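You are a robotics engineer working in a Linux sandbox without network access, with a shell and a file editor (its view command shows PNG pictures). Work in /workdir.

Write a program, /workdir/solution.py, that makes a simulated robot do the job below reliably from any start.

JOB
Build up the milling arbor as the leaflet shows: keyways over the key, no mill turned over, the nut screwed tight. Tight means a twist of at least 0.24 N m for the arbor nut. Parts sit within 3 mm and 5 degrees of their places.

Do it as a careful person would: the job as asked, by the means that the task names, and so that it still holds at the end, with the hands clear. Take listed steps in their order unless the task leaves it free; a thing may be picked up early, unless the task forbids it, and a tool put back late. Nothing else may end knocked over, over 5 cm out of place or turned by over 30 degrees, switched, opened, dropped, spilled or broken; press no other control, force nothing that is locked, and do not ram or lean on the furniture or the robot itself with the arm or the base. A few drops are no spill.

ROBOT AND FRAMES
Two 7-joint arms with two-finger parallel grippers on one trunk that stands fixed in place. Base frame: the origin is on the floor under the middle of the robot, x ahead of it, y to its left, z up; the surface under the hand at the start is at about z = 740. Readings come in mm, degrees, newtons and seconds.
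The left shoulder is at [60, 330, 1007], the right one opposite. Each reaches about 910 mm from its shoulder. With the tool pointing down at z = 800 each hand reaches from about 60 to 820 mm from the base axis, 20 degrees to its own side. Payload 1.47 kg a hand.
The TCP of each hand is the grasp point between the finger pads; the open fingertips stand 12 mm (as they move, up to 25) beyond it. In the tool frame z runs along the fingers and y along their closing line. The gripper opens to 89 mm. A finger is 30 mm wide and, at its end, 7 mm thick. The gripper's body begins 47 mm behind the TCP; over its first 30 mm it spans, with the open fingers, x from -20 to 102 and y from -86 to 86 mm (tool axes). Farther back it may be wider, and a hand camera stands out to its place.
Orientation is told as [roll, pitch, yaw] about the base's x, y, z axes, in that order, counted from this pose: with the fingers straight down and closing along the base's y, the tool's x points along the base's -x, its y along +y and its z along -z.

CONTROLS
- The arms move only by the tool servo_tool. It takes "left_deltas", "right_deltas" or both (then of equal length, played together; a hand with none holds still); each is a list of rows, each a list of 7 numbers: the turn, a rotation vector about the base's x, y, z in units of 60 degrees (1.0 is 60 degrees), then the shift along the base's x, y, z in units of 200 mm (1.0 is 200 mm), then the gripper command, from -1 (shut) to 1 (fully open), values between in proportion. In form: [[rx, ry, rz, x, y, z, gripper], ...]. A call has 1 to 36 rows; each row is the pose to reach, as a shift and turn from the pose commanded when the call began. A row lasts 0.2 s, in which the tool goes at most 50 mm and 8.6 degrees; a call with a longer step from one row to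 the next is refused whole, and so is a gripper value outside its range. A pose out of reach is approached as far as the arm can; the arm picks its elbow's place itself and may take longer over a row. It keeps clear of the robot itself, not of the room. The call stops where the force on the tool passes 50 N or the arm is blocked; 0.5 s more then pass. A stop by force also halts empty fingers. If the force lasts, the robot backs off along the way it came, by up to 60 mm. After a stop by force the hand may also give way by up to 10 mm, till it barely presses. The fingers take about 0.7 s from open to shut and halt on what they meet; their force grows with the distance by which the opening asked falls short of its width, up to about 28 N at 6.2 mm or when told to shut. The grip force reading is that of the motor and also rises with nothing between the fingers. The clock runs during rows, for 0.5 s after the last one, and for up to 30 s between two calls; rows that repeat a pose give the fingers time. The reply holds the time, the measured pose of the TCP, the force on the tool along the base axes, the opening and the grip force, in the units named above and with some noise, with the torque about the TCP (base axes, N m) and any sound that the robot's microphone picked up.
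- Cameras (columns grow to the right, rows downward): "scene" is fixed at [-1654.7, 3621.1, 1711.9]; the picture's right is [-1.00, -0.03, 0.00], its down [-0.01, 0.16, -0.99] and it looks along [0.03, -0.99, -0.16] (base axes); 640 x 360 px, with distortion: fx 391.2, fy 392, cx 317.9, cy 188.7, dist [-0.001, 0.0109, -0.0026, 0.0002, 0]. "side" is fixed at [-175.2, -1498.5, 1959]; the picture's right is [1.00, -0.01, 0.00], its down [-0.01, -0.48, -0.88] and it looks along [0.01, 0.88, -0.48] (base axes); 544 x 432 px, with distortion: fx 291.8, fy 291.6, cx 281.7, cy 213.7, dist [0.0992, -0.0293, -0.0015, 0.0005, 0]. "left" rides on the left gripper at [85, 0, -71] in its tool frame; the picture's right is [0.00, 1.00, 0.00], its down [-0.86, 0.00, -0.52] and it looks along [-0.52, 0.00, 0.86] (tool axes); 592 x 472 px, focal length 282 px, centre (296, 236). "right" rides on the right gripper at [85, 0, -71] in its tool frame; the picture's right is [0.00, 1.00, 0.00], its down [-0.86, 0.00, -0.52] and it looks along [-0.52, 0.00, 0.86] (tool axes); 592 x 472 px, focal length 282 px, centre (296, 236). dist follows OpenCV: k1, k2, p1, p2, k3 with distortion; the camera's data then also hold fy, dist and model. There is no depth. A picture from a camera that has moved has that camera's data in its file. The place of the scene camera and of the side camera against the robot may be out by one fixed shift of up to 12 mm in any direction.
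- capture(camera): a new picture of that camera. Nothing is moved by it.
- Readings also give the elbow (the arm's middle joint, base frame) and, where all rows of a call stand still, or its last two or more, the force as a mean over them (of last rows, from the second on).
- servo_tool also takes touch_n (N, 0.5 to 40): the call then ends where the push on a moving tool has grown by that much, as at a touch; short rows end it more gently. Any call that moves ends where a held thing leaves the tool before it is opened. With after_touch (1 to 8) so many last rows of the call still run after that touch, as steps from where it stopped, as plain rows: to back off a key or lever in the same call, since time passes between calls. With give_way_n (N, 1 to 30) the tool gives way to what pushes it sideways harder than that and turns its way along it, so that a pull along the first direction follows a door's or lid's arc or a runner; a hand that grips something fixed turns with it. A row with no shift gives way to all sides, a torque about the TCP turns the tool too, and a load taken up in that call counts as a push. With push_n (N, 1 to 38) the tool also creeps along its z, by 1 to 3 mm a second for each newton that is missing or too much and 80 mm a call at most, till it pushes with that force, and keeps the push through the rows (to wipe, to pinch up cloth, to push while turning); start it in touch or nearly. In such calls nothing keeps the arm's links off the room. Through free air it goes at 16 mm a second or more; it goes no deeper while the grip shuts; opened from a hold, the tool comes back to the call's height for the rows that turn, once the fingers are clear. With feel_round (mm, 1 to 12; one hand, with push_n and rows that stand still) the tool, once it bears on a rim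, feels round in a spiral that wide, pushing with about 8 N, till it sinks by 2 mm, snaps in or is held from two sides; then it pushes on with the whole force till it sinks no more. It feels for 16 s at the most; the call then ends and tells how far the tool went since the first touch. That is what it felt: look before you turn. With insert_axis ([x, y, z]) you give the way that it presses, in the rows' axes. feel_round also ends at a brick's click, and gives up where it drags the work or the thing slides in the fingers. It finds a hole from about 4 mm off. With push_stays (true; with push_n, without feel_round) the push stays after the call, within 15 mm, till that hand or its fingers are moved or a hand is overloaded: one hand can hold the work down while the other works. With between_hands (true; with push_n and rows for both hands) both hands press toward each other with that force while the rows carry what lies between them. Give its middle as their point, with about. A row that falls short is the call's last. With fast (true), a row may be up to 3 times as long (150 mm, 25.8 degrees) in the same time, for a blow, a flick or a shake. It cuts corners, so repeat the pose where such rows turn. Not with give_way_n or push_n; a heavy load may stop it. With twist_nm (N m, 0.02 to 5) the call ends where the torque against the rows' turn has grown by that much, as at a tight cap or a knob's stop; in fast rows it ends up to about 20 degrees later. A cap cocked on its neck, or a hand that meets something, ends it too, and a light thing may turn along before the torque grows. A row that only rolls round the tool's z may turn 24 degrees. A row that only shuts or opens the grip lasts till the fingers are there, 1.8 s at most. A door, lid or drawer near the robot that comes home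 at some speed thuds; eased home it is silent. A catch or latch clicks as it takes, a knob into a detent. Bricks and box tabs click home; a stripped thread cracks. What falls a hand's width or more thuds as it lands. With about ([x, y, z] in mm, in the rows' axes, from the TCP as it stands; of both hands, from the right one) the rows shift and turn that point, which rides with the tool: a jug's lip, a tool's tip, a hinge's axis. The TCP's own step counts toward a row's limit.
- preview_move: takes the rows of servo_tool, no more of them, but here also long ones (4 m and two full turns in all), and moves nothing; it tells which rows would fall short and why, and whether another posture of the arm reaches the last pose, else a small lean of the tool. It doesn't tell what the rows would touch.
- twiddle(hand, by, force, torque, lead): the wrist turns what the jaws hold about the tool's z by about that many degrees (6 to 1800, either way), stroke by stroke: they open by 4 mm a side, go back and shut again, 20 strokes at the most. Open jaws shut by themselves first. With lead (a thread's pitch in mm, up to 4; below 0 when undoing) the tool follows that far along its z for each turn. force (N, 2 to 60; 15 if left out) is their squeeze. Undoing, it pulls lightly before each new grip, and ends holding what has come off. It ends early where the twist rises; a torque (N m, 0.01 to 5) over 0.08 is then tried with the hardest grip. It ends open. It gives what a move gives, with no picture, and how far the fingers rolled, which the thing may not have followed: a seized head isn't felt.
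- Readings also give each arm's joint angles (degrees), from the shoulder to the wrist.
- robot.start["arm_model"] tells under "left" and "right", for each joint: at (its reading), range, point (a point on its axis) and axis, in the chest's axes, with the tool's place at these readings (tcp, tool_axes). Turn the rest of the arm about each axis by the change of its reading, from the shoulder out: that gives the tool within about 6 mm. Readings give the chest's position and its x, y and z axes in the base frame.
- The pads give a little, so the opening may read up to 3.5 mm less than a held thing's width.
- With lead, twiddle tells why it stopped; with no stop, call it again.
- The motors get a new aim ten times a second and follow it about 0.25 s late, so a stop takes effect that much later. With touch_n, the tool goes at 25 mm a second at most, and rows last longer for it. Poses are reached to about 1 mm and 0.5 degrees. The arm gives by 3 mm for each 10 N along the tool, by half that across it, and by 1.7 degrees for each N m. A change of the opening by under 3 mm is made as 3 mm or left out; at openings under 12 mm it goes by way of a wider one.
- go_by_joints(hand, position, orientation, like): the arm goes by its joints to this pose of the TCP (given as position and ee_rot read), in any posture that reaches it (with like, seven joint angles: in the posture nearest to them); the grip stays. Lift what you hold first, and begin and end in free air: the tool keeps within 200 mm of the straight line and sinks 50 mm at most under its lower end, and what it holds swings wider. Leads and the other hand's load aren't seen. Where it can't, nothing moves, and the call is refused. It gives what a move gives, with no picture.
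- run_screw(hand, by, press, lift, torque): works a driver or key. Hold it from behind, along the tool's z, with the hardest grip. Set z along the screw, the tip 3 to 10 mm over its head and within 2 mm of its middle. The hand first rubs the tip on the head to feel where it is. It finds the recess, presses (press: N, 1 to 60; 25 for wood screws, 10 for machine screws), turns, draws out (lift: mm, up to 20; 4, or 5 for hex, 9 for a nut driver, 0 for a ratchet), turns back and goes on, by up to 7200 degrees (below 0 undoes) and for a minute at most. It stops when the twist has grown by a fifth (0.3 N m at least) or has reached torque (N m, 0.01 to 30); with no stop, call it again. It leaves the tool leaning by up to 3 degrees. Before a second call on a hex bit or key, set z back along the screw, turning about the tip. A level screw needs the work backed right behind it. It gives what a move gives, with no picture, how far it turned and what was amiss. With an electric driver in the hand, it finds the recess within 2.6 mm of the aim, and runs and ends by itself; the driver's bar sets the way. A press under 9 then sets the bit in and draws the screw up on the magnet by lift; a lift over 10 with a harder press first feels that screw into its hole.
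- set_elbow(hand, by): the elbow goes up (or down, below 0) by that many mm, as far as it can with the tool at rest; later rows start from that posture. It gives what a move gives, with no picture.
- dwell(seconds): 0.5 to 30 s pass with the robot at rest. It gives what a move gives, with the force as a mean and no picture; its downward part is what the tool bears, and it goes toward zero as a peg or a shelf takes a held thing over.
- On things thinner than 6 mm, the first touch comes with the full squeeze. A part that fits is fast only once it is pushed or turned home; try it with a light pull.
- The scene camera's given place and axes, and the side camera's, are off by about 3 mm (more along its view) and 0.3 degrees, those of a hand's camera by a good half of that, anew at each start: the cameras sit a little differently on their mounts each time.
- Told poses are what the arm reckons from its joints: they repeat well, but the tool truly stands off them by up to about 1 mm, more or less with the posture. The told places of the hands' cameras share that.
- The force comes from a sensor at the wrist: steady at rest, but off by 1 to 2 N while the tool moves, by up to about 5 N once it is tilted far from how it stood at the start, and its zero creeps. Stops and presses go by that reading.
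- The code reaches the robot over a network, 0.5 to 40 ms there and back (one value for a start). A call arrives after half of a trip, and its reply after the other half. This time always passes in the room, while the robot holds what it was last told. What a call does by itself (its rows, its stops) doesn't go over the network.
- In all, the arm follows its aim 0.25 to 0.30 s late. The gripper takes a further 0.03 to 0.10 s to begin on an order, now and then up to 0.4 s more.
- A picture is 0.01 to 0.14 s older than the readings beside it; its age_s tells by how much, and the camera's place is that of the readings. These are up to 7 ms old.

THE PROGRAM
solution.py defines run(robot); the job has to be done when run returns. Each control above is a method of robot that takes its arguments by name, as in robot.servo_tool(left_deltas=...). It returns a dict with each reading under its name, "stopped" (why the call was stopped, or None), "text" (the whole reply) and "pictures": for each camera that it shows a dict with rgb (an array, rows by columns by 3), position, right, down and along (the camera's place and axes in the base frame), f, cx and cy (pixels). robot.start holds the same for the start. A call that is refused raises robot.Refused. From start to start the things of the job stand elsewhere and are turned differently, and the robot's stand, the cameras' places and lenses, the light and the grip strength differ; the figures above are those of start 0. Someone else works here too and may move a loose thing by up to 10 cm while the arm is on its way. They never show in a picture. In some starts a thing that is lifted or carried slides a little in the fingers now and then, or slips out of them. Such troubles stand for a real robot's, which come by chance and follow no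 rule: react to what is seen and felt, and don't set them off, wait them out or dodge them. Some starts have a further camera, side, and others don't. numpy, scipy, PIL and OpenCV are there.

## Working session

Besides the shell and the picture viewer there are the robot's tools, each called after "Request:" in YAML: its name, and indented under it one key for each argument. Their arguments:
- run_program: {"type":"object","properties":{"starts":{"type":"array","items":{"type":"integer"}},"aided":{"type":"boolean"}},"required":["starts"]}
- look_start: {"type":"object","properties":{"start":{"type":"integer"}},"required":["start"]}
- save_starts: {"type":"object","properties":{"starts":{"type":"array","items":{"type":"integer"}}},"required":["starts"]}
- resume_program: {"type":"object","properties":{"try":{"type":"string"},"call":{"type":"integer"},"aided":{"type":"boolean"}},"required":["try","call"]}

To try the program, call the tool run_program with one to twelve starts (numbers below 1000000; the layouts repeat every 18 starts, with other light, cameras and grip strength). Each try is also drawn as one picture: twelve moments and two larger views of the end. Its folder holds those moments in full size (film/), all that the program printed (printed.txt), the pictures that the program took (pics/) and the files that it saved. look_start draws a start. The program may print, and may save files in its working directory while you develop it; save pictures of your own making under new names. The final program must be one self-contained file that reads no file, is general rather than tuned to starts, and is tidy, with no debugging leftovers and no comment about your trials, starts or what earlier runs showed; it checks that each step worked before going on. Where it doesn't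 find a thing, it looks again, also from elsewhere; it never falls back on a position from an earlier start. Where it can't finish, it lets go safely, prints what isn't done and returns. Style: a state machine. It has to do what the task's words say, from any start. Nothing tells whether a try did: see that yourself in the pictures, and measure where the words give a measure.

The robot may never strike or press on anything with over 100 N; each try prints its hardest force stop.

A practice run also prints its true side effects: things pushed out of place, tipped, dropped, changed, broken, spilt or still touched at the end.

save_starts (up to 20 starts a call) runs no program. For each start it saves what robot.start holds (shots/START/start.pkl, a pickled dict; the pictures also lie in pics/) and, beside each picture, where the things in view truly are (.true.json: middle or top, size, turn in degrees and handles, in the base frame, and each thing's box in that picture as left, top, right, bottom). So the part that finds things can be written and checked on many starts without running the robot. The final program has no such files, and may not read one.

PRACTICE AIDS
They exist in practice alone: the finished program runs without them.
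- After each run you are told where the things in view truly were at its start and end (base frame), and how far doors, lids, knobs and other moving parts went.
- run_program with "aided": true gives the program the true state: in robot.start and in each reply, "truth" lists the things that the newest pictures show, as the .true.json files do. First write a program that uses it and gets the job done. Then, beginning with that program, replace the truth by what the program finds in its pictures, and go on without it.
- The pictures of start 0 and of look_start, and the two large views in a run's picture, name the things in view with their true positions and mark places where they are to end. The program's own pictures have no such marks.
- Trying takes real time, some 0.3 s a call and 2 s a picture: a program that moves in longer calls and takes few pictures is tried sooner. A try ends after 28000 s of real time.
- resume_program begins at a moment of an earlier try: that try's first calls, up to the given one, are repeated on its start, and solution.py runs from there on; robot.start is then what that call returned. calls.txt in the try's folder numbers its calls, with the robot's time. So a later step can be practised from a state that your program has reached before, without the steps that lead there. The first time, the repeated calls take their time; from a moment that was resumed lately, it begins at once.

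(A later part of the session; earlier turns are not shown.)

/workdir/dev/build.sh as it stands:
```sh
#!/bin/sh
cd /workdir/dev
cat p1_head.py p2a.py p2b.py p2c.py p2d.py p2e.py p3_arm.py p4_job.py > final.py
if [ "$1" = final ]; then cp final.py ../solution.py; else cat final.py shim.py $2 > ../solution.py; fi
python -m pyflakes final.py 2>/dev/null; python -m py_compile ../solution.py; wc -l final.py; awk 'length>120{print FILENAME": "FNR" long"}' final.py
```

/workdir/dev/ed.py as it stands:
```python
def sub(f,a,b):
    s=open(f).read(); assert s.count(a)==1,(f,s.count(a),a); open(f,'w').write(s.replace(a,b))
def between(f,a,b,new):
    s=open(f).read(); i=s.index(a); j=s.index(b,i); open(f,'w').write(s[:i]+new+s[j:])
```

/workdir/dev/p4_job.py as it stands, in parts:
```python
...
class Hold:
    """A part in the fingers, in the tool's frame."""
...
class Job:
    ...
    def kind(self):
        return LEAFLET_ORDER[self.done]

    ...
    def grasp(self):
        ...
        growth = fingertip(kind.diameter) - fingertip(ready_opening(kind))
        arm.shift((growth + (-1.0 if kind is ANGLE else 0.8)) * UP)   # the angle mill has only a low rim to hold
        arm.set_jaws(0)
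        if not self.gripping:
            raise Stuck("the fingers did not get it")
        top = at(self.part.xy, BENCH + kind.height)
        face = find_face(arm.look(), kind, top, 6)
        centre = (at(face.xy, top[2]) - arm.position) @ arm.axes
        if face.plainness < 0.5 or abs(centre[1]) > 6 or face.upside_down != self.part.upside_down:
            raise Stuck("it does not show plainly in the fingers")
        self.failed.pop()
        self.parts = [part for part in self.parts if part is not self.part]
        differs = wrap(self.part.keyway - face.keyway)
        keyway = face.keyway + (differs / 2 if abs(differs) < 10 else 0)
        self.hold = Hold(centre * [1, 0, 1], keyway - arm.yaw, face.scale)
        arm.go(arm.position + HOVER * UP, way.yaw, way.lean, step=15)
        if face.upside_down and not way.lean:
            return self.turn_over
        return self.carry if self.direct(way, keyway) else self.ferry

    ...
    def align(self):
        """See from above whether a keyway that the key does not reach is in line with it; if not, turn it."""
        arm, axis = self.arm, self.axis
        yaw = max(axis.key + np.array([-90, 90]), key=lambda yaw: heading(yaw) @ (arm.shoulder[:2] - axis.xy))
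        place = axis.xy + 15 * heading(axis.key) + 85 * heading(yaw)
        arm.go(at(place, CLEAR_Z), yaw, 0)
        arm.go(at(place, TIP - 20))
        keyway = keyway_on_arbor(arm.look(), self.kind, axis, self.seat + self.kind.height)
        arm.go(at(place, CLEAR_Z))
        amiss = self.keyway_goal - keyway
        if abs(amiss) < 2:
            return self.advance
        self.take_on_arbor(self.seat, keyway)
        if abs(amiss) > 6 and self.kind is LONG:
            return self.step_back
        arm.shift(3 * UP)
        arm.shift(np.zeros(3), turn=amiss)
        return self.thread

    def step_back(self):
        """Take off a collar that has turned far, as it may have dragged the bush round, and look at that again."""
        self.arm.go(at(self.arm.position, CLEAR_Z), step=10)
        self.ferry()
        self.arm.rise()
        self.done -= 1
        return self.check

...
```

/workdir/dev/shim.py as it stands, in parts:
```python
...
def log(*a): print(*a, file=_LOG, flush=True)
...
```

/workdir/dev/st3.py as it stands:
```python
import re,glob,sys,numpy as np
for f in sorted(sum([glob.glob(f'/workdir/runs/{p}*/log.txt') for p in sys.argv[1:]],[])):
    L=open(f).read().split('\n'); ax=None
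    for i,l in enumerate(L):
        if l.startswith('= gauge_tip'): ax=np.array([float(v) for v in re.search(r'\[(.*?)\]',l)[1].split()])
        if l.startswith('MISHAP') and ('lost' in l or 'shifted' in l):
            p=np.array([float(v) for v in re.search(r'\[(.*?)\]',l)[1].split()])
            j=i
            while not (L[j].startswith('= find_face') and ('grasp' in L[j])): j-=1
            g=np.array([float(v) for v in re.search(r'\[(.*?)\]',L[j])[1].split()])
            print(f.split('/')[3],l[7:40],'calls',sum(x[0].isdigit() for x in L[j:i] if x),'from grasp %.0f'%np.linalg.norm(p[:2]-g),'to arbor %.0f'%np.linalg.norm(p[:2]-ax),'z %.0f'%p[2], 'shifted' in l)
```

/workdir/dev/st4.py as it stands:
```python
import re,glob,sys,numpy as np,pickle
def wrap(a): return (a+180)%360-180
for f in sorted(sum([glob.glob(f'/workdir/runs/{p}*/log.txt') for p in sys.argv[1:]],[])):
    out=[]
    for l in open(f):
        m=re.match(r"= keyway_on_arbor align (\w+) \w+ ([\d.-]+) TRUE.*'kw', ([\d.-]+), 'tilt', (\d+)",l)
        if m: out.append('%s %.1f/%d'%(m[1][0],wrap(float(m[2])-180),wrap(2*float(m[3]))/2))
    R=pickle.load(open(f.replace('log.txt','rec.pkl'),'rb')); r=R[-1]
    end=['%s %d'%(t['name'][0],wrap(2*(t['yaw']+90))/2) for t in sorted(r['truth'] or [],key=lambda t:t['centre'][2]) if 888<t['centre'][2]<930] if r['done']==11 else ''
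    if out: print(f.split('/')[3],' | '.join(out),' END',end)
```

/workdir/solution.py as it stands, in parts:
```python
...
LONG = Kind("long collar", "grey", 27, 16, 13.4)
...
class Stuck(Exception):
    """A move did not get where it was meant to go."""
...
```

```bash
cd /workdir/dev; python st4.py 034; grep -n "does not go down" -B34 ../runs/034_start79/log.txt | sed 's/ q \[[^]]*\]//' | cut -c1-230; python st3.py 034
```

```text
034_start78 s 0.6/0 | r 1.1/1 | l -24.2/-24 | r 0.8/1 | l 3.6/4  END ['s -3', 'r -2', 'l 0']
034_start79 s -4.7/-5 | s 2.1/2 | r 1.8/2 | l -39.7/-46 | r 0.3/0 | r 2.3/3 | l 3.3/3  END ['s -2', 'r 0', 'l 0']
034_start80 s 3.6/4 | r -0.7/0 | r 3.3/3 | l -18.7/-18 | r 2.6/3 | l 2.8/3  END ['s 2', 'r 1', 'l 1']
034_start81 s 1.3/1 | r 2.3/2 | l -21.5/-21 | r 1.5/2 | l 2.5/3  END ['s 0', 'r 1', 'l 1']
034_start82 s 1.9/1 | r 0.4/1 | l -24.1/-24 | r 0.2/0 | r 2.4/3 | l 2.4/2  END ['s -2', 'r -1', 'l -2']
034_start83 s 4.4/5 | s 1.1/1 | r 1.1/2 | l -24.6/-24 | r 0.6/1 | l 1.9/2  END ['s -1', 'r -1', 'l 1']
57-43 71.5 servo l  [639.4, 99.7, 981.6] [0.0, 0.4, 104.0] F [0.4, 0.1, -0.2] w 26.8 
58-44 capture left 14
59-= find_face carry long collar [639.49  99.91] sc 0.948 kw -165.2 pl 0.62  off [ 0.15 -0.03] TRUE ([640.0, 100.0, 963.0], 'kw', -20.0, 'tilt', 0)
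60-STATE find_tip 0 long collar ('bottom 955.3', array([-0.32, -0.  , 10.3 ]), '76.1')
61-45 72.9 servo l  [640.5, 99.1, 976.1] [-0.2, -0.1, 104.0] F [0.2, 0.1, -0.1] w 26.8 
62-46 74.8 servo l {'touch_n': 4} [640.4, 99.3, 962.4] [-0.2, -0.1, 104.0] F [0.5, 0.0, -0.4] w 26.8 
63-STATE pass_shoulder 0 long collar ('bottom 936.1', array([-0.32,  0.  , 10.3 ]), '76.1')
64-47 77.6 servo l {'touch_n': 11} [640.0, 100.0, 949.9] [-0.2, -0.2, 104.0] F [-1.2, 2.4, 0.4] w 26.8 
65-STATE thread 0 long collar ('bottom 923.6', array([-0.32,  0.  , 10.3 ]), '76.1')
66-48 80.6 servo l {'touch_n': 11} [639.9, 100.0, 920.0] [-0.2, -0.2, 104.0] F [-0.7, 2.5, 0.8] w 26.8 
67-49 82.9 servo l {'touch_n': 6} [639.8, 100.0, 914.3] [-0.2, -0.1, 104.0] F [0.4, 0.7, 0.1] w 26.8 ['stopped in row 9 (left hand): TOUCH']
68-50 84.3 servo l  [639.9, 100.0, 918.7] [-0.1, -0.2, 104.0] F [0.1, 2.2, -1.3] w 26.8 
69-51 85.7 servo l  [639.9, 99.9, 918.6] [-0.1, -0.4, 108.4] F [0.0, 2.9, -0.7] w 26.8 
70-52 88.0 servo l {'touch_n': 6} [639.9, 99.9, 914.3] [-0.1, -0.3, 108.3] F [0.0, 1.4, -0.9] w 26.8 ['stopped in row 9 (left hand): TOUCH']
71-53 89.3 servo l  [639.8, 99.8, 919.6] [-0.2, -0.3, 108.3] F [-0.4, 0.5, 0.0] w 26.8 
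72-54 90.9 servo l  [639.8, 99.9, 919.2] [-0.2, -0.3, 100.5] F [0.1, -0.1, -0.5] w 26.8 
73-55 93.2 servo l {'touch_n': 6} [639.8, 100.0, 914.2] [-0.1, -0.3, 100.5] F [-0.2, -0.3, 0.6] w 26.8 ['stopped in row 9 (left hand): TOUCH']
74-56 94.6 servo l  [640.0, 99.9, 919.5] [-0.1, -0.3, 100.0] F [0.1, -0.2, -0.2] w 26.8 
75-57 96.4 servo l  [639.7, 100.0, 918.8] [0.0, -0.3, 112.1] F [-0.3, -0.3, -0.4] w 26.8 
76-58 98.7 servo l {'touch_n': 6} [639.9, 99.8, 914.2] [0.0, -0.3, 112.1] F [0.1, 0.0, 0.7] w 26.8 ['stopped in row 9 (left hand): TOUCH']
77-59 100.1 servo l  [640.1, 100.3, 919.5] [0.0, -0.3, 112.1] F [0.1, -0.4, 0.0] w 26.8 
78-60 102.0 servo l  [640.0, 100.0, 918.8] [0.0, -0.3, 96.2] F [0.1, -0.4, -0.5] w 26.8 
79-61 104.3 servo l {'touch_n': 6} [640.0, 99.9, 914.1] [0.0, -0.3, 96.2] F [-0.3, -0.1, 0.5] w 26.8 ['stopped in row 8 (left hand): TOUCH']
80-62 105.7 servo l  [639.8, 100.3, 918.7] [-0.1, -0.3, 96.2] F [0.0, -0.1, -0.4] w 26.8 
81-63 107.8 servo l  [639.8, 100.3, 919.1] [0.0, -0.2, 116.1] F [0.0, 0.0, -0.4] w 26.8 
82-64 110.2 servo l {'touch_n': 6} [639.9, 99.9, 914.1] [0.1, -0.2, 116.0] F [0.1, -0.3, 0.7] w 26.8 ['stopped in row 9 (left hand): TOUCH']
83-65 111.6 servo l  [639.6, 100.0, 919.0] [0.0, -0.2, 116.0] F [0.2, -0.1, -0.3] w 26.8 
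84-66 114.0 servo l  [639.7, 99.9, 918.7] [-0.1, -0.3, 92.4] F [0.3, -0.1, 0.0] w 26.8 
85-67 116.3 servo l {'touch_n': 6} [640.0, 99.9, 914.0] [-0.1, -0.3, 92.4] F [0.0, 0.0, 0.7] w 26.8 ['stopped in row 9 (left hand): TOUCH']
86-68 117.7 servo l  [639.6, 100.2, 919.0] [-0.1, -0.3, 92.4] F [0.3, -0.4, -0.2] w 26.8 
87-69 118.8 servo l  [639.6, 100.1, 918.9] [-0.1, -0.3, 92.4] F [0.0, -0.2, -0.1] w 26.8 
88-70 121.2 servo l {'touch_n': 6} [639.8, 100.0, 914.2] [-0.1, -0.3, 92.4] F [-0.1, -0.3, 0.9] w 26.8 ['stopped in row 9 (left hand): TOUCH']
89-71 122.6 servo l  [639.8, 100.0, 919.2] [-0.1, -0.3, 92.4] F [0.1, 0.0, -0.2] w 26.8 
90-72 123.7 servo l  [639.8, 100.0, 919.1] [-0.1, -0.3, 92.4] F [0.4, -0.3, -0.3] w 26.8 
91:MISHAP thread long collar it does not go down the arbor [639.8 100.  919.1] bottom 892.8
034_start78 carry long collar the left hand l calls 2 from grasp 52 to arbor 226 z 804 False
034_start79 carry short collar the left hand  calls 2 from grasp 43 to arbor 168 z 804 False
034_start79 carry short collar it has shifted calls 5 from grasp 180 to arbor 0 z 981 True
034_start79 grasp running bush the left hand  calls 1 from grasp 0 to arbor 181 z 804 False
034_start79 grasp running bush the left hand  calls 1 from grasp 1 to arbor 172 z 805 False
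034_start79 carry running bush the left hand  calls 3 from grasp 1 to arbor 171 z 984 False
034_start80 carry long collar the left hand l calls 2 from grasp 88 to arbor 126 z 804 False
034_start80 grasp running bush the left hand  calls 1 from grasp 1 to arbor 177 z 803 False
034_start80 grasp running bush the left hand  calls 1 from grasp 0 to arbor 174 z 803 False
034_start80 carry running bush the left hand  calls 3 from grasp 2 to arbor 170 z 984 False
034_start81 carry side mill the left hand los calls 2 from grasp 0 to arbor 155 z 925 False
034_start82 carry arbor nut the left hand los calls 3 from grasp 28 to arbor 139 z 919 False
034_start83 carry short collar the left hand  calls 3 from grasp 97 to arbor 160 z 804 False
034_start83 ferry side mill the right hand lo calls 2 from grasp 118 to arbor 174 z 802 False
034_start83 carry angle mill the left hand lo calls 2 from grasp 53 to arbor 103 z 801 False
034_start83 carry running bush the left hand  calls 2 from grasp 128 to arbor 175 z 804 False
```

```bash
cd /workdir/dev; sed -n 38,59p ../runs/034_start79/log.txt | sed 's/ q \[[^]]*\]//' | cut -c1-230; cat > st5.py <<'EOF'
import glob,re,sys,numpy as np,collections
def wrap(a): return (a+180)%360-180
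D=collections.defaultdict(list)
for f in sorted(sum([glob.glob(f'/workdir/runs/{p}*/log.txt') for p in sys.argv[1:]],[])):
    for n,l in enumerate(open(f)):
        m=re.match(r"= find_face (\w+) (\w+ \w+) \[(.*?)\] sc ([\d.]+) kw ([\d.-]+) pl ([\d.]+).*TRUE \(\[(.*?)\], 'kw', ([\d.-]+), 'tilt', (\d+)",l)
        if m and m[2]!='arbor nut' and (int(m[9])<5 or int(m[9])>175) and np.linalg.norm(np.array(m[3].split(),float)-np.array(m[7].split(','),float)[:2])<4:
            e=wrap(float(m[5])-float(m[8])+(180 if int(m[9])>90 else 0)); D[m[1],m[2]].append(e)
            if abs(e)>8: print(f.split('/')[3],n,m[1],m[2],'err %.0f'%e,'pl',m[6],'tilt',m[9])
for k,v in sorted(D.items()): print(k,len(v),np.percentile(np.abs(v),[50,90,99]).round(1))
EOF
python st5.py 016 019 020 029 03
```

```text
STATE choose 0 long collar 
= way [722. 229.] None left left -120.0 0 0.0
STATE inspect 0 long collar 
31 50.0 servo l  [570.9, 70.0, 1029.5] [-0.3, -0.2, -156.6] F [0.3, -0.1, -0.1] w 88.8 
32 51.7 go_by l  [698.7, 233.0, 1030.1] [0.2, 0.0, -120.0] F [-0.1, 0.2, -0.2] w 88.8 
33 54.1 servo l  [722.2, 228.8, 801.6] [0.0, -0.1, -120.0] F [0.4, 0.2, -0.3] w 40.8 
34 capture left 12
= find_face inspect long collar [718.77 227.84] sc 0.966 kw 116.0 pl 0.82  off [-3.23 -1.16] TRUE ([719.0, 228.0, 748.0], 'kw', 116.0, 'tilt', 0)
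STATE grasp 0 long collar 
35 55.6 servo l  [718.1, 227.8, 788.2] [0.0, -0.1, -120.0] F [0.3, -0.1, -0.3] w 40.8 
36 58.2 servo l {'touch_n': 2} [719.0, 227.5, 764.8] [0.0, -0.1, -120.0] F [0.4, -0.2, 0.4] w 40.8 ['stopped in row 10 (left hand): TOUCH']
37 59.4 servo l  [718.9, 227.6, 766.3] [0.0, -0.1, -120.0] F [0.2, -0.3, -0.1] w 40.8 
38 60.8 servo l  [718.9, 227.6, 766.3] [0.0, -0.1, -120.0] F [0.2, -0.1, -0.1] w 26.8 
39 capture left 13
= find_face grasp long collar [718.5  227.44] sc 0.955 kw -43.9 pl 0.72  off [-0.27 -0.39] TRUE ([719.0, 228.0, 748.0], 'kw', 116.0, 'tilt', 0)
40 62.6 servo l  [719.4, 227.5, 804.6] [-0.3, 0.4, -120.0] F [0.4, -0.2, -0.5] w 26.8 
STATE carry 0 long collar ('bottom 778.3', array([-0.32, -0.  , 10.3 ]), '76.1')
41 67.4 servo l  [709.2, 221.5, 804.8] [0.2, -0.3, 104.0] F [0.4, -0.3, -0.6] w 26.8 
42 69.6 servo l  [709.8, 220.9, 984.4] [-0.1, -0.1, 104.6] F [0.2, 0.0, -0.5] w 26.8 
43 71.5 servo l  [639.4, 99.7, 981.6] [0.0, 0.4, 104.0] F [0.4, 0.1, -0.2] w 26.8 
44 capture left 14
= find_face carry long collar [639.49  99.91] sc 0.948 kw -165.2 pl 0.62  off [ 0.15 -0.03] TRUE ([640.0, 100.0, 963.0], 'kw', -20.0, 'tilt', 0)
016_start47 551 inspect angle mill err 128 pl 0.70 tilt 0
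020_start51 323 carry side mill err -29 pl 0.71 tilt 0
020_start54 80 carry long collar err 34 pl 0.76 tilt 0
020_start61 58 carry long collar err 17 pl 0.81 tilt 0
029_start68 679 inspect short collar err 29 pl 0.63 tilt 0
029_start68 681 inspect short collar err 28 pl 0.63 tilt 0
034_start78 542 carry long collar err 21 pl 0.73 tilt 0
034_start79 51 grasp long collar err -160 pl 0.72 tilt 0
034_start79 58 carry long collar err -145 pl 0.62 tilt 0
034_start79 162 carry side mill err 31 pl 0.60 tilt 0
034_start79 576 grasp short collar err 10 pl 0.66 tilt 0
('carry', 'angle mill') 31 [0.5 0.8 0.9]
('carry', 'long collar') 106 [ 1.6  3.6 33.1]
('carry', 'running bush') 31 [1.1 1.9 2.4]
('carry', 'short collar') 101 [1.5 3.1 5.5]
('carry', 'side mill') 68 [ 0.7  1.8 29.8]
('carry', 'slab mill') 34 [0.4 1.  1.4]
('grasp', 'angle mill') 51 [0.3 0.8 1.4]
('grasp', 'long collar') 138 [1.  2.2 4.8]
('grasp', 'running bush') 52 [0.6 2.  2.8]
('grasp', 'short collar') 156 [1.  2.8 5.3]
('grasp', 'side mill') 119 [0.5 1.1 1.6]
('grasp', 'slab mill') 70 [0.4 0.9 1.9]
('inspect', 'angle mill') 68 [ 0.5  1.1 43.4]
('inspect', 'long collar') 172 [1.1 2.3 5.4]
('inspect', 'running bush') 55 [0.7 1.9 2.7]
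('inspect', 'short collar') 218 [1.  2.7 3.8]
('inspect', 'side mill') 144 [0.4 0.9 2.8]
('inspect', 'slab mill') 96 [0.5 1.6 2.7]
```

```bash
cd /workdir/dev; python - <<'EOF'
from ed import *
f='p4_job.py'
sub(f,"if abs(amiss) > 6 and self.kind is LONG:","if abs(amiss) > 6:")
sub(f,'"""Take off a collar that has turned far, as it may have dragged the bush round, and look at that again."""','"""Take off a part that has turned far and look again at the one below, which it may have dragged round."""')
between(f,"        if face.plainness < 0.5 or abs(centre[1]) > 6","        self.hold = Hold(centre * [1, 0, 1]",'''        differs = wrap(self.part.keyway - face.keyway)      # a mill may turn as its teeth settle on the fingers
        agrees = face.upside_down == self.part.upside_down and (kind.teeth or abs(differs) < 15)
        if face.plainness < 0.5 or abs(centre[1]) > 6 or not agrees:
            raise Stuck("it does not show plainly in the fingers")
        self.failed.pop()
        self.parts = [part for part in self.parts if part is not self.part]
        keyway = face.keyway + (differs / 2 if abs(differs) < 10 else 0)
''')
EOF
./build.sh final; sed -n '/^class Job/,$p' ../solution.py | sed -n 225,330p
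```

```text
1515 final.py
        angle = square_up(views[0], Arbor(xy, self.arbor.key)).key
        darkness = {key: key_darkness(views[1:5], xy, key) for key in (angle, angle + 180)}
        if plainness < 0.45 or np.ptp(list(darkness.values())) < 0.15:
            raise Stuck("the arbor does not show plainly")
        arm.arbor_xy, arm.camera_shift = xy, shift
        self.arbor = Arbor(xy, max(darkness, key=darkness.get))
        return self.gauge if any(arm.arbor_xy is None for arm in self.builders) else self.choose

    def choose(self):
        """Pick the next part and the way to come down on it."""
        def cost(option):
            part, way = option
            return (way.cost + 100 * (not self.direct(way, part.keyway)) + np.linalg.norm(part.xy - self.arbor.xy) / 100
                    + 150 * sum(way.resembles(failed, 35) for failed in self.failed))

        parts = [part for part in self.parts if part.kind is self.kind]
        options = ([(part, way) for part in parts for way in self.ways_to(part)]
                   or [(part, way) for part in parts for way in self.ways_over(part.xy, 25)])
        if not options:
            return self.survey
        self.part, self.way = min(options, key=cost)
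        return self.inspect

    def inspect(self):
        """Hover over the part and see exactly where it and its keyway are."""
        way, part, kind = self.way, self.part, self.kind
        arm = self.approach(way, ready_opening(kind), way.hover)
        view = arm.look()
        floor = PLATE_TOP if in_box(part.xy - self.arbor.xy, self.arbor.key, PLATE_HALF) else BENCH
        face = find_face(view, kind, at(part.xy, floor + kind.height), 12)
        if face.plainness < 0.8:
            self.lie = find_lie(view, UNDERSIDES[kind] if face.upside_down else kind, part.xy, floor, arm.opening)
            if self.lie.tilt > 15 and self.lie.plainness > 0.33:
                print(f"{kind.name}: it does not lie flat")
                part.xy = self.lie.middle[:2]
                return self.lay_flat if self.lie.tilt > 60 else self.push_off
            face = find_face(view, kind, at(self.lie.middle, floor + kind.height), 12)
        blue = view.like(SHORT, at(face.xy, floor) + skin(kind, arm.yaw + 180)).mean() > 0.7
        if face.plainness < 0.55 or kind is (LONG if blue else SHORT):
            print(f"{kind.name}: it is not where it was seen")
            self.failed.append(way)
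            return self.survey
        part.xy, part.keyway, part.upside_down = face.xy, face.keyway, face.upside_down
        ways = self.ways_to(part)
        if not ways:
            print(f"{kind.name}: the fingers have no room beside it")
            return self.drag
        return self.grasp if any(way.resembles(other, 0) for other in ways) else self.choose

    def lay_flat(self):
        """Grip a part that stands on its edge, to set it down with the hand leaning the other way."""
        part, lie, kind = self.part, self.lie, self.kind
        self.failed.append(self.way)
        leans, balls = LEANS[np.abs(LEANS) >= 16], self.balls(but=part)
        ways = [way for arm in self.arms for way in approaches(arm, part.xy, kind, leans, balls)
                if abs(wrap(2 * (way.yaw - lie.toward))) <= 12]
        if not ways:
            return self.drag
        way, depth = min(ways, key=lambda way: way.cost), fingertip(kind.diameter) - 6
        goal = lie.middle - depth * tool_axes(way.yaw, way.lean)[:, 2]
        arm = self.approach(way, ready_opening(kind), goal + HOVER * UP)
        arm.shift(-HOVER * UP, touch_n=3)
        arm.set_jaws(0)
        if not self.gripping:
            raise Stuck("the fingers did not get it")
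        self.parts = [other for other in self.parts if other is not part]
        self.hold = Hold(np.array([0, 0, depth + half_height(kind, 45) - kind.height]), 0.0)
        self.way = replace(way, lean=way.lean - 44 * np.sign(way.lean))
        arm.go(arm.position + 25 * UP, way.yaw, way.lean, step=15)
        return self.ferry

    def push_off(self):
        """Push a part off what it leans on."""
        lie, kind, push = self.lie, self.kind, heading(self.lie.toward)
        self.failed.append(self.way)
        ways = self.ways_over(self.part.xy - (half_height(kind, 90 - lie.tilt) + 17) * push)
        if not ways:
            return self.drag
        height = lie.middle[2] + half_height(kind, lie.tilt) - 5
        self.poke(min(ways, key=lambda way: way.cost), height, (12 + 0.7 * kind.diameter) * push, touch_n=8)
        return self.survey

    def drag(self):
        """Press on a part that lies on the plate or close to something, and draw it into the open."""
        xy, balls = self.part.xy, self.balls(but=self.part)
        self.failed.append(self.way)
        way = min(self.ways_over(xy, self.kind.diameter / 2), key=lambda way: way.cost, default=None)
        if way is None:
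            raise Stuck("no hand gets at it")
        strokes = [stroke for stroke in 60 * heading(np.arange(0, 360, 20))
                   if way.arm.reaches(way.hover + at(stroke, 0), tool_axes(way.yaw, way.lean))]
        stroke = max(strokes, key=lambda stroke: room_at(xy + stroke / 3, balls) + room_at(xy + stroke, balls))
        self.poke(way, BENCH + self.kind.height - 3, stroke, push_n=4)
        return self.survey

    def grasp(self):
        """Feel for the bench beside the part, grip it low and see how it sits in the fingers."""
        arm, way, kind = self.arm, self.way, self.kind
        self.failed.append(way)
        point = grasp_point(self.part.xy, kind, way.yaw, way.lean)
        arm.go(point + 24 * UP, way.yaw, way.lean)
        for touch in (2, 3):
            arm.shift(point - 3 * UP - arm.position, touch_n=touch)
            if arm.position[2] < point[2] + 2.5:
                break
        else:
```

Request:
run_program:
  starts: [1000,1001,1002,1003,1004,1005,1006,1007,1008,1009,1010,1011]

```text
start 1000: the program ran to its end; ended at 880 s after 394 calls; force stops 0; side effects: none; picture: runs/035_start1000/film.png
truly, at the start (base frame, mm): long collar middle [546.0, 414.0, 748.0], turned -55.0 degrees; side mill middle [664.0, 183.0, 745.0], turned 18.0 degrees; short collar middle [633.0, 328.0, 744.0], turned 70.0 degrees; slab mill middle [632.0, -271.0, 750.0], turned -13.0 degrees; short collar middle [541.0, 311.0, 744.0], turned -18.0 degrees; side mill middle [570.0, -116.0, 745.0], turned -67.0 degrees; long collar middle [639.0, 483.0, 748.0], turned -126.0 degrees; angle mill middle [653.0, -154.0, 745.0], turned -164.0 degrees; short collar middle [682.0, 110.0, 744.0], turned 119.0 degrees; running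 bush middle [770.0, -150.0, 751.0], turned 3.0 degrees; long collar middle [446.0, 237.0, 748.0], turned 47.0 degrees; arbor nut middle [554.0, 206.0, 747.0], turned 7.0 degrees
truly, at the end (base frame, mm): side mill middle [590.0, 100.0, 855.0], turned -90.0 degrees; slab mill middle [590.0, 100.0, 831.0], turned -90.0 degrees; side mill middle [590.0, 100.0, 807.0], turned -91.0 degrees; long collar middle [590.0, 100.0, 926.0], turned -91.0 degrees; angle mill middle [590.0, 100.0, 881.0], turned -91.0 degrees; short collar middle [590.0, 100.0, 891.0], turned -89.0 degrees; running bush middle [590.0, 100.0, 907.0], turned -90.0 degrees; arbor nut middle [590.0, 100.0, 941.0], turned 15.0 degrees; cover nut middle [570.0, -580.0, 747.0], turned 90.0 degrees
angle mill: it does not lie flat
angle mill: the fingers did not get it
The arbor is built up and its nut is tight.

start 1001: the program ran to its end; ended at 1034 s after 468 calls; force stops 0; side effects: none; picture: runs/035_start1001/film.png
truly, at the start (base frame, mm): long collar middle [686.0, 9.0, 748.0], turned -53.0 degrees; side mill middle [766.0, -61.0, 745.0], turned -63.0 degrees; short collar middle [587.0, 460.0, 744.0], turned 24.0 degrees; slab mill middle [629.0, -174.0, 750.0], turned -69.0 degrees; short collar middle [692.0, 351.0, 744.0], turned 123.0 degrees; side mill middle [559.0, -304.0, 745.0], turned -26.0 degrees; long collar middle [562.0, 151.0, 748.0], turned -125.0 degrees; angle mill middle [613.0, -8.0, 745.0], turned -8.0 degrees; short collar middle [600.0, 297.0, 744.0], turned 107.0 degrees; running bush middle [405.0, -88.0, 751.0], turned 160.0 degrees; long collar middle [628.0, 230.0, 748.0], turned -139.0 degrees; arbor nut middle [597.0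, 370.0, 747.0], turned -88.0 degrees
truly, at the end (base frame, mm): side mill middle [640.0, 100.0, 855.0], turned -92.0 degrees; short collar middle [640.0, 100.0, 891.0], turned -88.0 degrees; slab mill middle [640.0, 100.0, 831.0], turned -90.0 degrees; side mill middle [640.0, 100.0, 807.0], turned -90.0 degrees; long collar middle [640.0, 100.0, 926.0], turned -91.0 degrees; angle mill middle [640.0, 100.0, 881.0], turned -91.0 degrees; running bush middle [640.0, 100.0, 907.0], turned -90.0 degrees; arbor nut middle [640.0, 100.0, 941.0], turned -168.0 degrees; cover nut middle [620.0, -580.0, 747.0], turned 90.0 degrees
short collar: the left hand lost its load
side mill: the left hand lost its load
The arbor is built up and its nut is tight.

start 1002: the program ran to its end; ended at 973 s after 429 calls; force stops 0; side effects: none; picture: runs/035_start1002/film.png
truly, at the start (base frame, mm): long collar middle [654.0, 338.0, 748.0], turned -99.0 degrees; side mill middle [555.0, 66.0, 745.0], turned 17.0 degrees; short collar middle [713.0, 228.0, 744.0], turned -14.0 degrees; slab mill middle [709.0, -7.0, 750.0], turned 151.0 degrees; short collar middle [709.0, 311.0, 744.0], turned -177.0 degrees; side mill middle [505.0, -216.0, 745.0], turned 178.0 degrees; long collar middle [499.0, 255.0, 748.0], turned 11.0 degrees; angle mill middle [561.0, -121.0, 745.0], turned -16.0 degrees; short collar middle [478.0, 365.0, 744.0], turned -143.0 degrees; running bush middle [691.0, -243.0, 751.0], turned 69.0 degrees; long collar middle [679.0, 415.0, 748.0], turned -142.0 degrees; arbor nut middle [607.0, 255.0, 747.0], turned -99.0 degrees
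truly, at the end (base frame, mm): side mill middle [640.0, 100.0, 855.0], turned -93.0 degrees; slab mill middle [640.0, 100.0, 831.0], turned -89.0 degrees; side mill middle [640.0, 100.0, 807.0], turned -89.0 degrees; angle mill middle [640.0, 100.0, 881.0], turned -92.0 degrees; short collar middle [640.0, 100.0, 891.0], turned -92.0 degrees; running bush middle [640.0, 100.0, 907.0], turned -93.0 degrees; long collar middle [640.0, 100.0, 926.0], turned -95.0 degrees; arbor nut middle [640.0, 100.0, 941.0], turned -13.0 degrees; cover nut middle [620.0, -580.0, 747.0], turned 90.0 degrees
slab mill: the left hand lost its load
side mill: it is not where it was seen
angle mill: the left hand lost its load
The arbor is built up and its nut is tight.

start 1003: the program ran to its end; ended at 964 s after 449 calls; force stops 0; side effects: none; picture: runs/035_start1003/film.png
truly, at the start (base frame, mm): long collar middle [417.0, 57.0, 748.0], turned -11.0 degrees; side mill middle [483.0, -52.0, 745.0], turned -145.0 degrees; short collar middle [634.0, 313.0, 744.0], turned 46.0 degrees; slab mill middle [477.0, 171.0, 750.0], turned -156.0 degrees; short collar middle [488.0, 246.0, 744.0], turned 70.0 degrees; side mill middle [686.0, -167.0, 745.0], turned -155.0 degrees; long collar middle [674.0, 122.0, 748.0], turned -10.0 degrees; angle mill middle [620.0, -86.0, 745.0], turned -173.0 degrees; short collar middle [444.0, 508.0, 744.0], turned 93.0 degrees; running bush middle [522.0, 87.0, 751.0], turned -158.0 degrees; long collar middle [591.0, 483.0, 748.0], turned 70.0 degrees; arbor nut middle [565.0, 394.0, 747.0], turned -6.0 degrees
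truly, at the end (base frame, mm): side mill middle [590.0, 150.0, 807.0], turned -91.0 degrees; slab mill middle [590.0, 150.0, 831.0], turned -90.0 degrees; side mill middle [590.0, 150.0, 855.0], turned -92.0 degrees; long collar middle [590.0, 150.0, 926.0], turned -88.0 degrees; angle mill middle [590.0, 150.0, 881.0], turned -91.0 degrees; short collar middle [590.0, 150.0, 891.0], turned -89.0 degrees; running bush middle [590.0, 150.0, 907.0], turned -90.0 degrees; arbor nut middle [590.0, 150.0, 941.0], turned 94.0 degrees; cover nut middle [570.0, -530.0, 747.0], turned 90.0 degrees; wear plate middle [560.0, -660.0, 759.0], turned -90.0 degrees; cover nut middle [640.0, -530.0, 747.0], turned 90.0 degrees; plate rest middle [560.0, -660.0, 748.0], turned -90.0 degrees
short collar: the left hand lost its load
short collar: it is not where it was seen
long collar: the left hand lost its load
The arbor is built up and its nut is tight.

start 1004: the program ran to its end; ended at 940 s after 425 calls; force stops 0; side effects: none; picture: runs/035_start1004/film.png
truly, at the start (base frame, mm): long collar middle [713.0, 281.0, 748.0], turned 139.0 degrees; side mill middle [556.0, -431.0, 745.0], turned -22.0 degrees; short collar middle [730.0, 131.0, 744.0], turned -30.0 degrees; slab mill middle [717.0, -412.0, 750.0], turned -163.0 degrees; short collar middle [671.0, 19.0, 744.0], turned -101.0 degrees; side mill middle [376.0, -250.0, 745.0], turned 108.0 degrees; long collar middle [688.0, -44.0, 748.0], turned 172.0 degrees; angle mill middle [596.0, -221.0, 745.0], turned -99.0 degrees; short collar middle [588.0, 65.0, 744.0], turned 36.0 degrees; running bush middle [500.0, -181.0, 751.0], turned -36.0 degrees; long collar middle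 [378.0, 244.0, 748.0], turned 39.0 degrees; arbor nut middle [468.0, -31.0, 747.0], turned -152.0 degrees
truly, at the end (base frame, mm): side mill middle [590.0, -50.0, 855.0], turned -91.0 degrees; short collar middle [590.0, -50.0, 891.0], turned -89.0 degrees; slab mill middle [590.0, -50.0, 831.0], turned -91.0 degrees; side mill middle [590.0, -50.0, 807.0], turned -90.0 degrees; long collar middle [590.0, -50.0, 926.0], turned -89.0 degrees; angle mill middle [590.0, -50.0, 881.0], turned -91.0 degrees; running bush middle [590.0, -50.0, 907.0], turned -89.0 degrees; arbor nut middle [590.0, -50.0, 941.0], turned -102.0 degrees
long collar: it does not show plainly in the fingers
The arbor is built up and its nut is tight.

start 1005: the program ran to its end; ended at 893 s after 382 calls; force stops 0; side effects: none; picture: runs/035_start1005/film.png
truly, at the start (base frame, mm): long collar middle [357.0, 216.0, 748.0], turned -130.0 degrees; side mill middle [437.0, 176.0, 745.0], turned 3.0 degrees; short collar middle [465.0, 42.0, 744.0], turned 1.0 degrees; slab mill middle [668.0, 36.0, 750.0], turned 88.0 degrees; short collar middle [585.0, 367.0, 744.0], turned -93.0 degrees; side mill middle [702.0, -46.0, 745.0], turned -28.0 degrees; long collar middle [587.0, 118.0, 748.0], turned -158.0 degrees; angle mill middle [418.0, -86.0, 745.0], turned -29.0 degrees; short collar middle [587.0, -148.0, 744.0], turned 71.0 degrees; running bush middle [639.0, -351.0, 751.0], turned -26.0 degrees; long collar middle [641.0, 148.0, 748.0], turned 103.0 degrees; arbor nut middle [728.0, 63.0, 747.0], turned -49.0 degrees
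truly, at the end (base frame, mm): long collar middle [590.0, 0.0, 926.0], turned -91.0 degrees; side mill middle [590.0, 0.0, 807.0], turned -93.0 degrees; slab mill middle [590.0, 0.0, 831.0], turned -90.0 degrees; short collar middle [590.0, 0.0, 891.0], turned -89.0 degrees; side mill middle [590.0, 0.0, 855.0], turned -90.0 degrees; angle mill middle [590.0, 0.0, 881.0], turned -90.0 degrees; running bush middle [590.0, 0.0, 907.0], turned -89.0 degrees; arbor nut middle [590.0, 0.0, 941.0], turned 77.0 degrees
The arbor is built up and its nut is tight.

start 1006: the program ran to its end; ended at 939 s after 425 calls; force stops 0; side effects: none; picture: runs/035_start1006/film.png
truly, at the start (base frame, mm): long collar middle [669.0, 93.0, 748.0], turned -130.0 degrees; side mill middle [459.0, 74.0, 745.0], turned 93.0 degrees; short collar middle [752.0, 245.0, 744.0], turned -46.0 degrees; slab mill middle [569.0, 23.0, 750.0], turned 88.0 degrees; short collar middle [615.0, 419.0, 744.0], turned -96.0 degrees; side mill middle [653.0, -132.0, 745.0], turned 7.0 degrees; long collar middle [675.0, 176.0, 748.0], turned -85.0 degrees; angle mill middle [749.0, 131.0, 745.0], turned -60.0 degrees; short collar middle [457.0, 251.0, 744.0], turned 47.0 degrees; running bush middle [684.0, -240.0, 751.0], turned 31.0 degrees; long collar middle [638.0, 305.0, 748.0], turned -149.0 degrees; arbor nut middle [460.0, 376.0, 747.0], turned 23.0 degrees
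truly, at the end (base frame, mm): side mill middle [590.0, 150.0, 807.0], turned -91.0 degrees; slab mill middle [590.0, 150.0, 831.0], turned -91.0 degrees; side mill middle [590.0, 150.0, 855.0], turned -91.0 degrees; long collar middle [590.0, 150.0, 926.0], turned -88.0 degrees; angle mill middle [590.0, 150.0, 881.0], turned -90.0 degrees; running bush middle [590.0, 150.0, 907.0], turned -89.0 degrees; arbor nut middle [590.0, 150.0, 941.0], turned 114.0 degrees; cover nut middle [570.0, -530.0, 747.0], turned 90.0 degrees; wear plate middle [560.0, -660.0, 759.0], turned -90.0 degrees; cover nut middle [640.0, -530.0, 747.0], turned 90.0 degrees; plate rest middle [560.0, -660.0, 748.0], turned -90.0 degrees
angle mill: it is not where it was seen
The arbor is built up and its nut is tight.

start 1007: the program ran to its end; ended at 934 s after 423 calls; force stops 0; side effects: none; picture: runs/035_start1007/film.png
truly, at the start (base frame, mm): long collar middle [537.0, 103.0, 748.0], turned 119.0 degrees; side mill middle [644.0, 37.0, 745.0], turned -159.0 degrees; short collar middle [790.0, -47.0, 744.0], turned 155.0 degrees; slab mill middle [520.0, -126.0, 750.0], turned 125.0 degrees; short collar middle [704.0, -38.0, 744.0], turned -31.0 degrees; side mill middle [761.0, -262.0, 745.0], turned -134.0 degrees; long collar middle [596.0, 301.0, 748.0], turned -117.0 degrees; angle mill middle [499.0, -357.0, 745.0], turned 92.0 degrees; short collar middle [516.0, -14.0, 744.0], turned 18.0 degrees; running bush middle [593.0, -227.0, 751.0], turned -3.0 degrees; long collar middle [666.0, 111.0, 748.0], turned -150.0 degrees; arbor nut middle [485.0, 121.0, 747.0], turned 89.0 degrees
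truly, at the end (base frame, mm): side mill middle [640.0, -100.0, 807.0], turned -91.0 degrees; slab mill middle [640.0, -100.0, 831.0], turned -92.0 degrees; side mill middle [640.0, -100.0, 855.0], turned -91.0 degrees; long collar middle [640.0, -100.0, 926.0], turned -90.0 degrees; angle mill middle [640.0, -100.0, 881.0], turned -92.0 degrees; running bush middle [640.0, -100.0, 907.0], turned -90.0 degrees; arbor nut middle [640.0, -100.0, 941.0], turned -133.0 degrees
short collar: the fingers have no room beside it
short collar: no hand gets at it
The arbor is built up and its nut is tight.

start 1008: the program ran to its end; ended at 885 s after 385 calls; force stops 0; side effects: none; picture: runs/035_start1008/film.png
truly, at the start (base frame, mm): long collar middle [701.0, 177.0, 748.0], turned 25.0 degrees; side mill middle [718.0, -254.0, 745.0], turned -160.0 degrees; short collar middle [436.0, 153.0, 744.0], turned 65.0 degrees; slab mill middle [446.0, -62.0, 750.0], turned 153.0 degrees; short collar middle [498.0, 34.0, 744.0], turned -45.0 degrees; side mill middle [731.0, -168.0, 745.0], turned 152.0 degrees; long collar middle [507.0, 94.0, 748.0], turned -115.0 degrees; angle mill middle [652.0, -143.0, 745.0], turned -175.0 degrees; short collar middle [723.0, 7.0, 744.0], turned -46.0 degrees; running bush middle [645.0, -421.0, 751.0], turned -14.0 degrees; long collar middle [771.0, 322.0, 748.0], turned -4.0 degrees; arbor nut middle [602.0, 192.0, 747.0], turned -124.0 degrees
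truly, at the end (base frame, mm): side mill middle [590.0, 0.0, 807.0], turned -88.0 degrees; slab mill middle [590.0, 0.0, 831.0], turned -89.0 degrees; side mill middle [590.0, 0.0, 855.0], turned -91.0 degrees; angle mill middle [590.0, 0.0, 881.0], turned -92.0 degrees; running bush middle [590.0, 0.0, 907.0], turned -89.0 degrees; long collar middle [590.0, 0.0, 926.0], turned -89.0 degrees; arbor nut middle [590.0, 0.0, 941.0], turned -48.0 degrees
The arbor is built up and its nut is tight.

start 1009: the program ran to its end; ended at 989 s after 436 calls; force stops 0; side effects: none; picture: runs/035_start1009/film.png
truly, at the start (base frame, mm): long collar middle [416.0, 366.0, 748.0], turned -177.0 degrees; side mill middle [661.0, 299.0, 745.0], turned 5.0 degrees; short collar middle [673.0, 151.0, 744.0], turned 144.0 degrees; slab mill middle [554.0, -4.0, 750.0], turned 71.0 degrees; short collar middle [745.0, 490.0, 744.0], turned -146.0 degrees; side mill middle [723.0, 64.0, 745.0], turned -137.0 degrees; long collar middle [734.0, 369.0, 748.0], turned 96.0 degrees; angle mill middle [462.0, 209.0, 745.0], turned 37.0 degrees; short collar middle [555.0, 270.0, 744.0], turned 25.0 degrees; running bush middle [647.0, 48.0, 751.0], turned 76.0 degrees; long collar middle [642.0, 446.0, 748.0], turned 102.0 degrees; arbor nut middle [470.0, 485.0, 747.0], turned -131.0 degrees
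truly, at the end (base frame, mm): side mill middle [590.0, 150.0, 807.0], turned -91.0 degrees; slab mill middle [590.0, 150.0, 831.0], turned -91.0 degrees; side mill middle [590.0, 150.0, 855.0], turned -90.0 degrees; long collar middle [590.0, 150.0, 926.0], turned -91.0 degrees; angle mill middle [590.0, 150.0, 881.0], turned -91.0 degrees; running bush middle [590.0, 150.0, 907.0], turned -92.0 degrees; arbor nut middle [590.0, 150.0, 941.0], turned -40.0 degrees; cover nut middle [570.0, -530.0, 747.0], turned 90.0 degrees; wear plate middle [560.0, -660.0, 759.0], turned -90.0 degrees; cover nut middle [640.0, -530.0, 747.0], turned 90.0 degrees; plate rest middle [560.0, -660.0, 748.0], turned -90.0 degrees
side mill: the left hand lost its load
long collar: the left hand lost its load
The arbor is built up and its nut is tight.

start 1010: the program ran to its end; ended at 1115 s after 457 calls; force stops 0; side effects: none; picture: runs/035_start1010/film.png
truly, at the start (base frame, mm): long collar middle [707.0, 312.0, 748.0], turned 37.0 degrees; side mill middle [714.0, -60.0, 745.0], turned 100.0 degrees; short collar middle [482.0, 69.0, 744.0], turned -128.0 degrees; slab mill middle [449.0, -3.0, 750.0], turned 52.0 degrees; short collar middle [386.0, 48.0, 744.0], turned 143.0 degrees; side mill middle [694.0, -401.0, 745.0], turned -85.0 degrees; long collar middle [714.0, 126.0, 748.0], turned 0.0 degrees; angle mill middle [516.0, -120.0, 745.0], turned -150.0 degrees; short collar middle [780.0, 256.0, 744.0], turned -17.0 degrees; running bush middle [545.0, -411.0, 751.0], turned -23.0 degrees; long collar middle [489.0, 352.0, 748.0], turned 96.0 degrees; arbor nut middle [622.0, 186.0, 747.0], turned -147.0 degrees
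truly, at the end (base frame, mm): side mill middle [590.0, 0.0, 855.0], turned -92.0 degrees; slab mill middle [590.0, 0.0, 831.0], turned -92.0 degrees; side mill middle [590.0, 0.0, 807.0], turned -91.0 degrees; long collar middle [590.0, 0.0, 926.0], turned -94.0 degrees; angle mill middle [590.0, 0.0, 881.0], turned -93.0 degrees; running bush middle [590.0, 0.0, 907.0], turned -93.0 degrees; arbor nut middle [590.0, 0.0, 941.0], turned -70.0 degrees
long collar: the left hand lost its load
short collar: it has shifted in the fingers
The arbor is built up and its nut is tight.

start 1011: the program ran to its end; ended at 952 s after 435 calls; force stops 0; side effects: none; picture: runs/035_start1011/film.png
truly, at the start (base frame, mm): long collar middle [455.0, -117.0, 748.0], turned 117.0 degrees; side mill middle [768.0, -408.0, 745.0], turned 84.0 degrees; short collar middle [738.0, 166.0, 744.0], turned -20.0 degrees; slab mill middle [591.0, -330.0, 750.0], turned 48.0 degrees; short collar middle [544.0, 223.0, 744.0], turned -20.0 degrees; side mill middle [431.0, -366.0, 745.0], turned 50.0 degrees; long collar middle [544.0, 292.0, 748.0], turned 110.0 degrees; angle mill middle [487.0, -238.0, 745.0], turned 92.0 degrees; short collar middle [708.0, -60.0, 744.0], turned 151.0 degrees; running bush middle [611.0, -227.0, 751.0], turned 160.0 degrees; long collar middle [452.0, 91.0, 748.0], turned -94.0 degrees; arbor nut middle [671.0, 303.0, 747.0], turned -65.0 degrees
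truly, at the end (base frame, mm): side mill middle [590.0, -50.0, 855.0], turned -91.0 degrees; side mill middle [590.0, -50.0, 807.0], turned -90.0 degrees; long collar middle [590.0, -50.0, 926.0], turned -89.0 degrees; angle mill middle [590.0, -50.0, 881.0], turned -91.0 degrees; running bush middle [590.0, -50.0, 907.0], turned -90.0 degrees
long collar: the left hand lost its load
arbor nut: the left hand lost its load
arbor nut: it is not on the arbor
The arbor is built up and its nut is tight.
```

```bash
cd /workdir; ls runs | tail -15; ls runs/035_start1011; cat runs/035_start1011/printed.txt
```

```text
034_start81
034_start82
034_start83
035_start1000
035_start1001
035_start1002
035_start1003
035_start1004
035_start1005
035_start1006
035_start1007
035_start1008
035_start1009
035_start1010
035_start1011
calls.txt
film
film.png
pics
printed.txt
solution.py
long collar: the left hand lost its load
arbor nut: the left hand lost its load
arbor nut: it is not on the arbor
The arbor is built up and its nut is tight.
```

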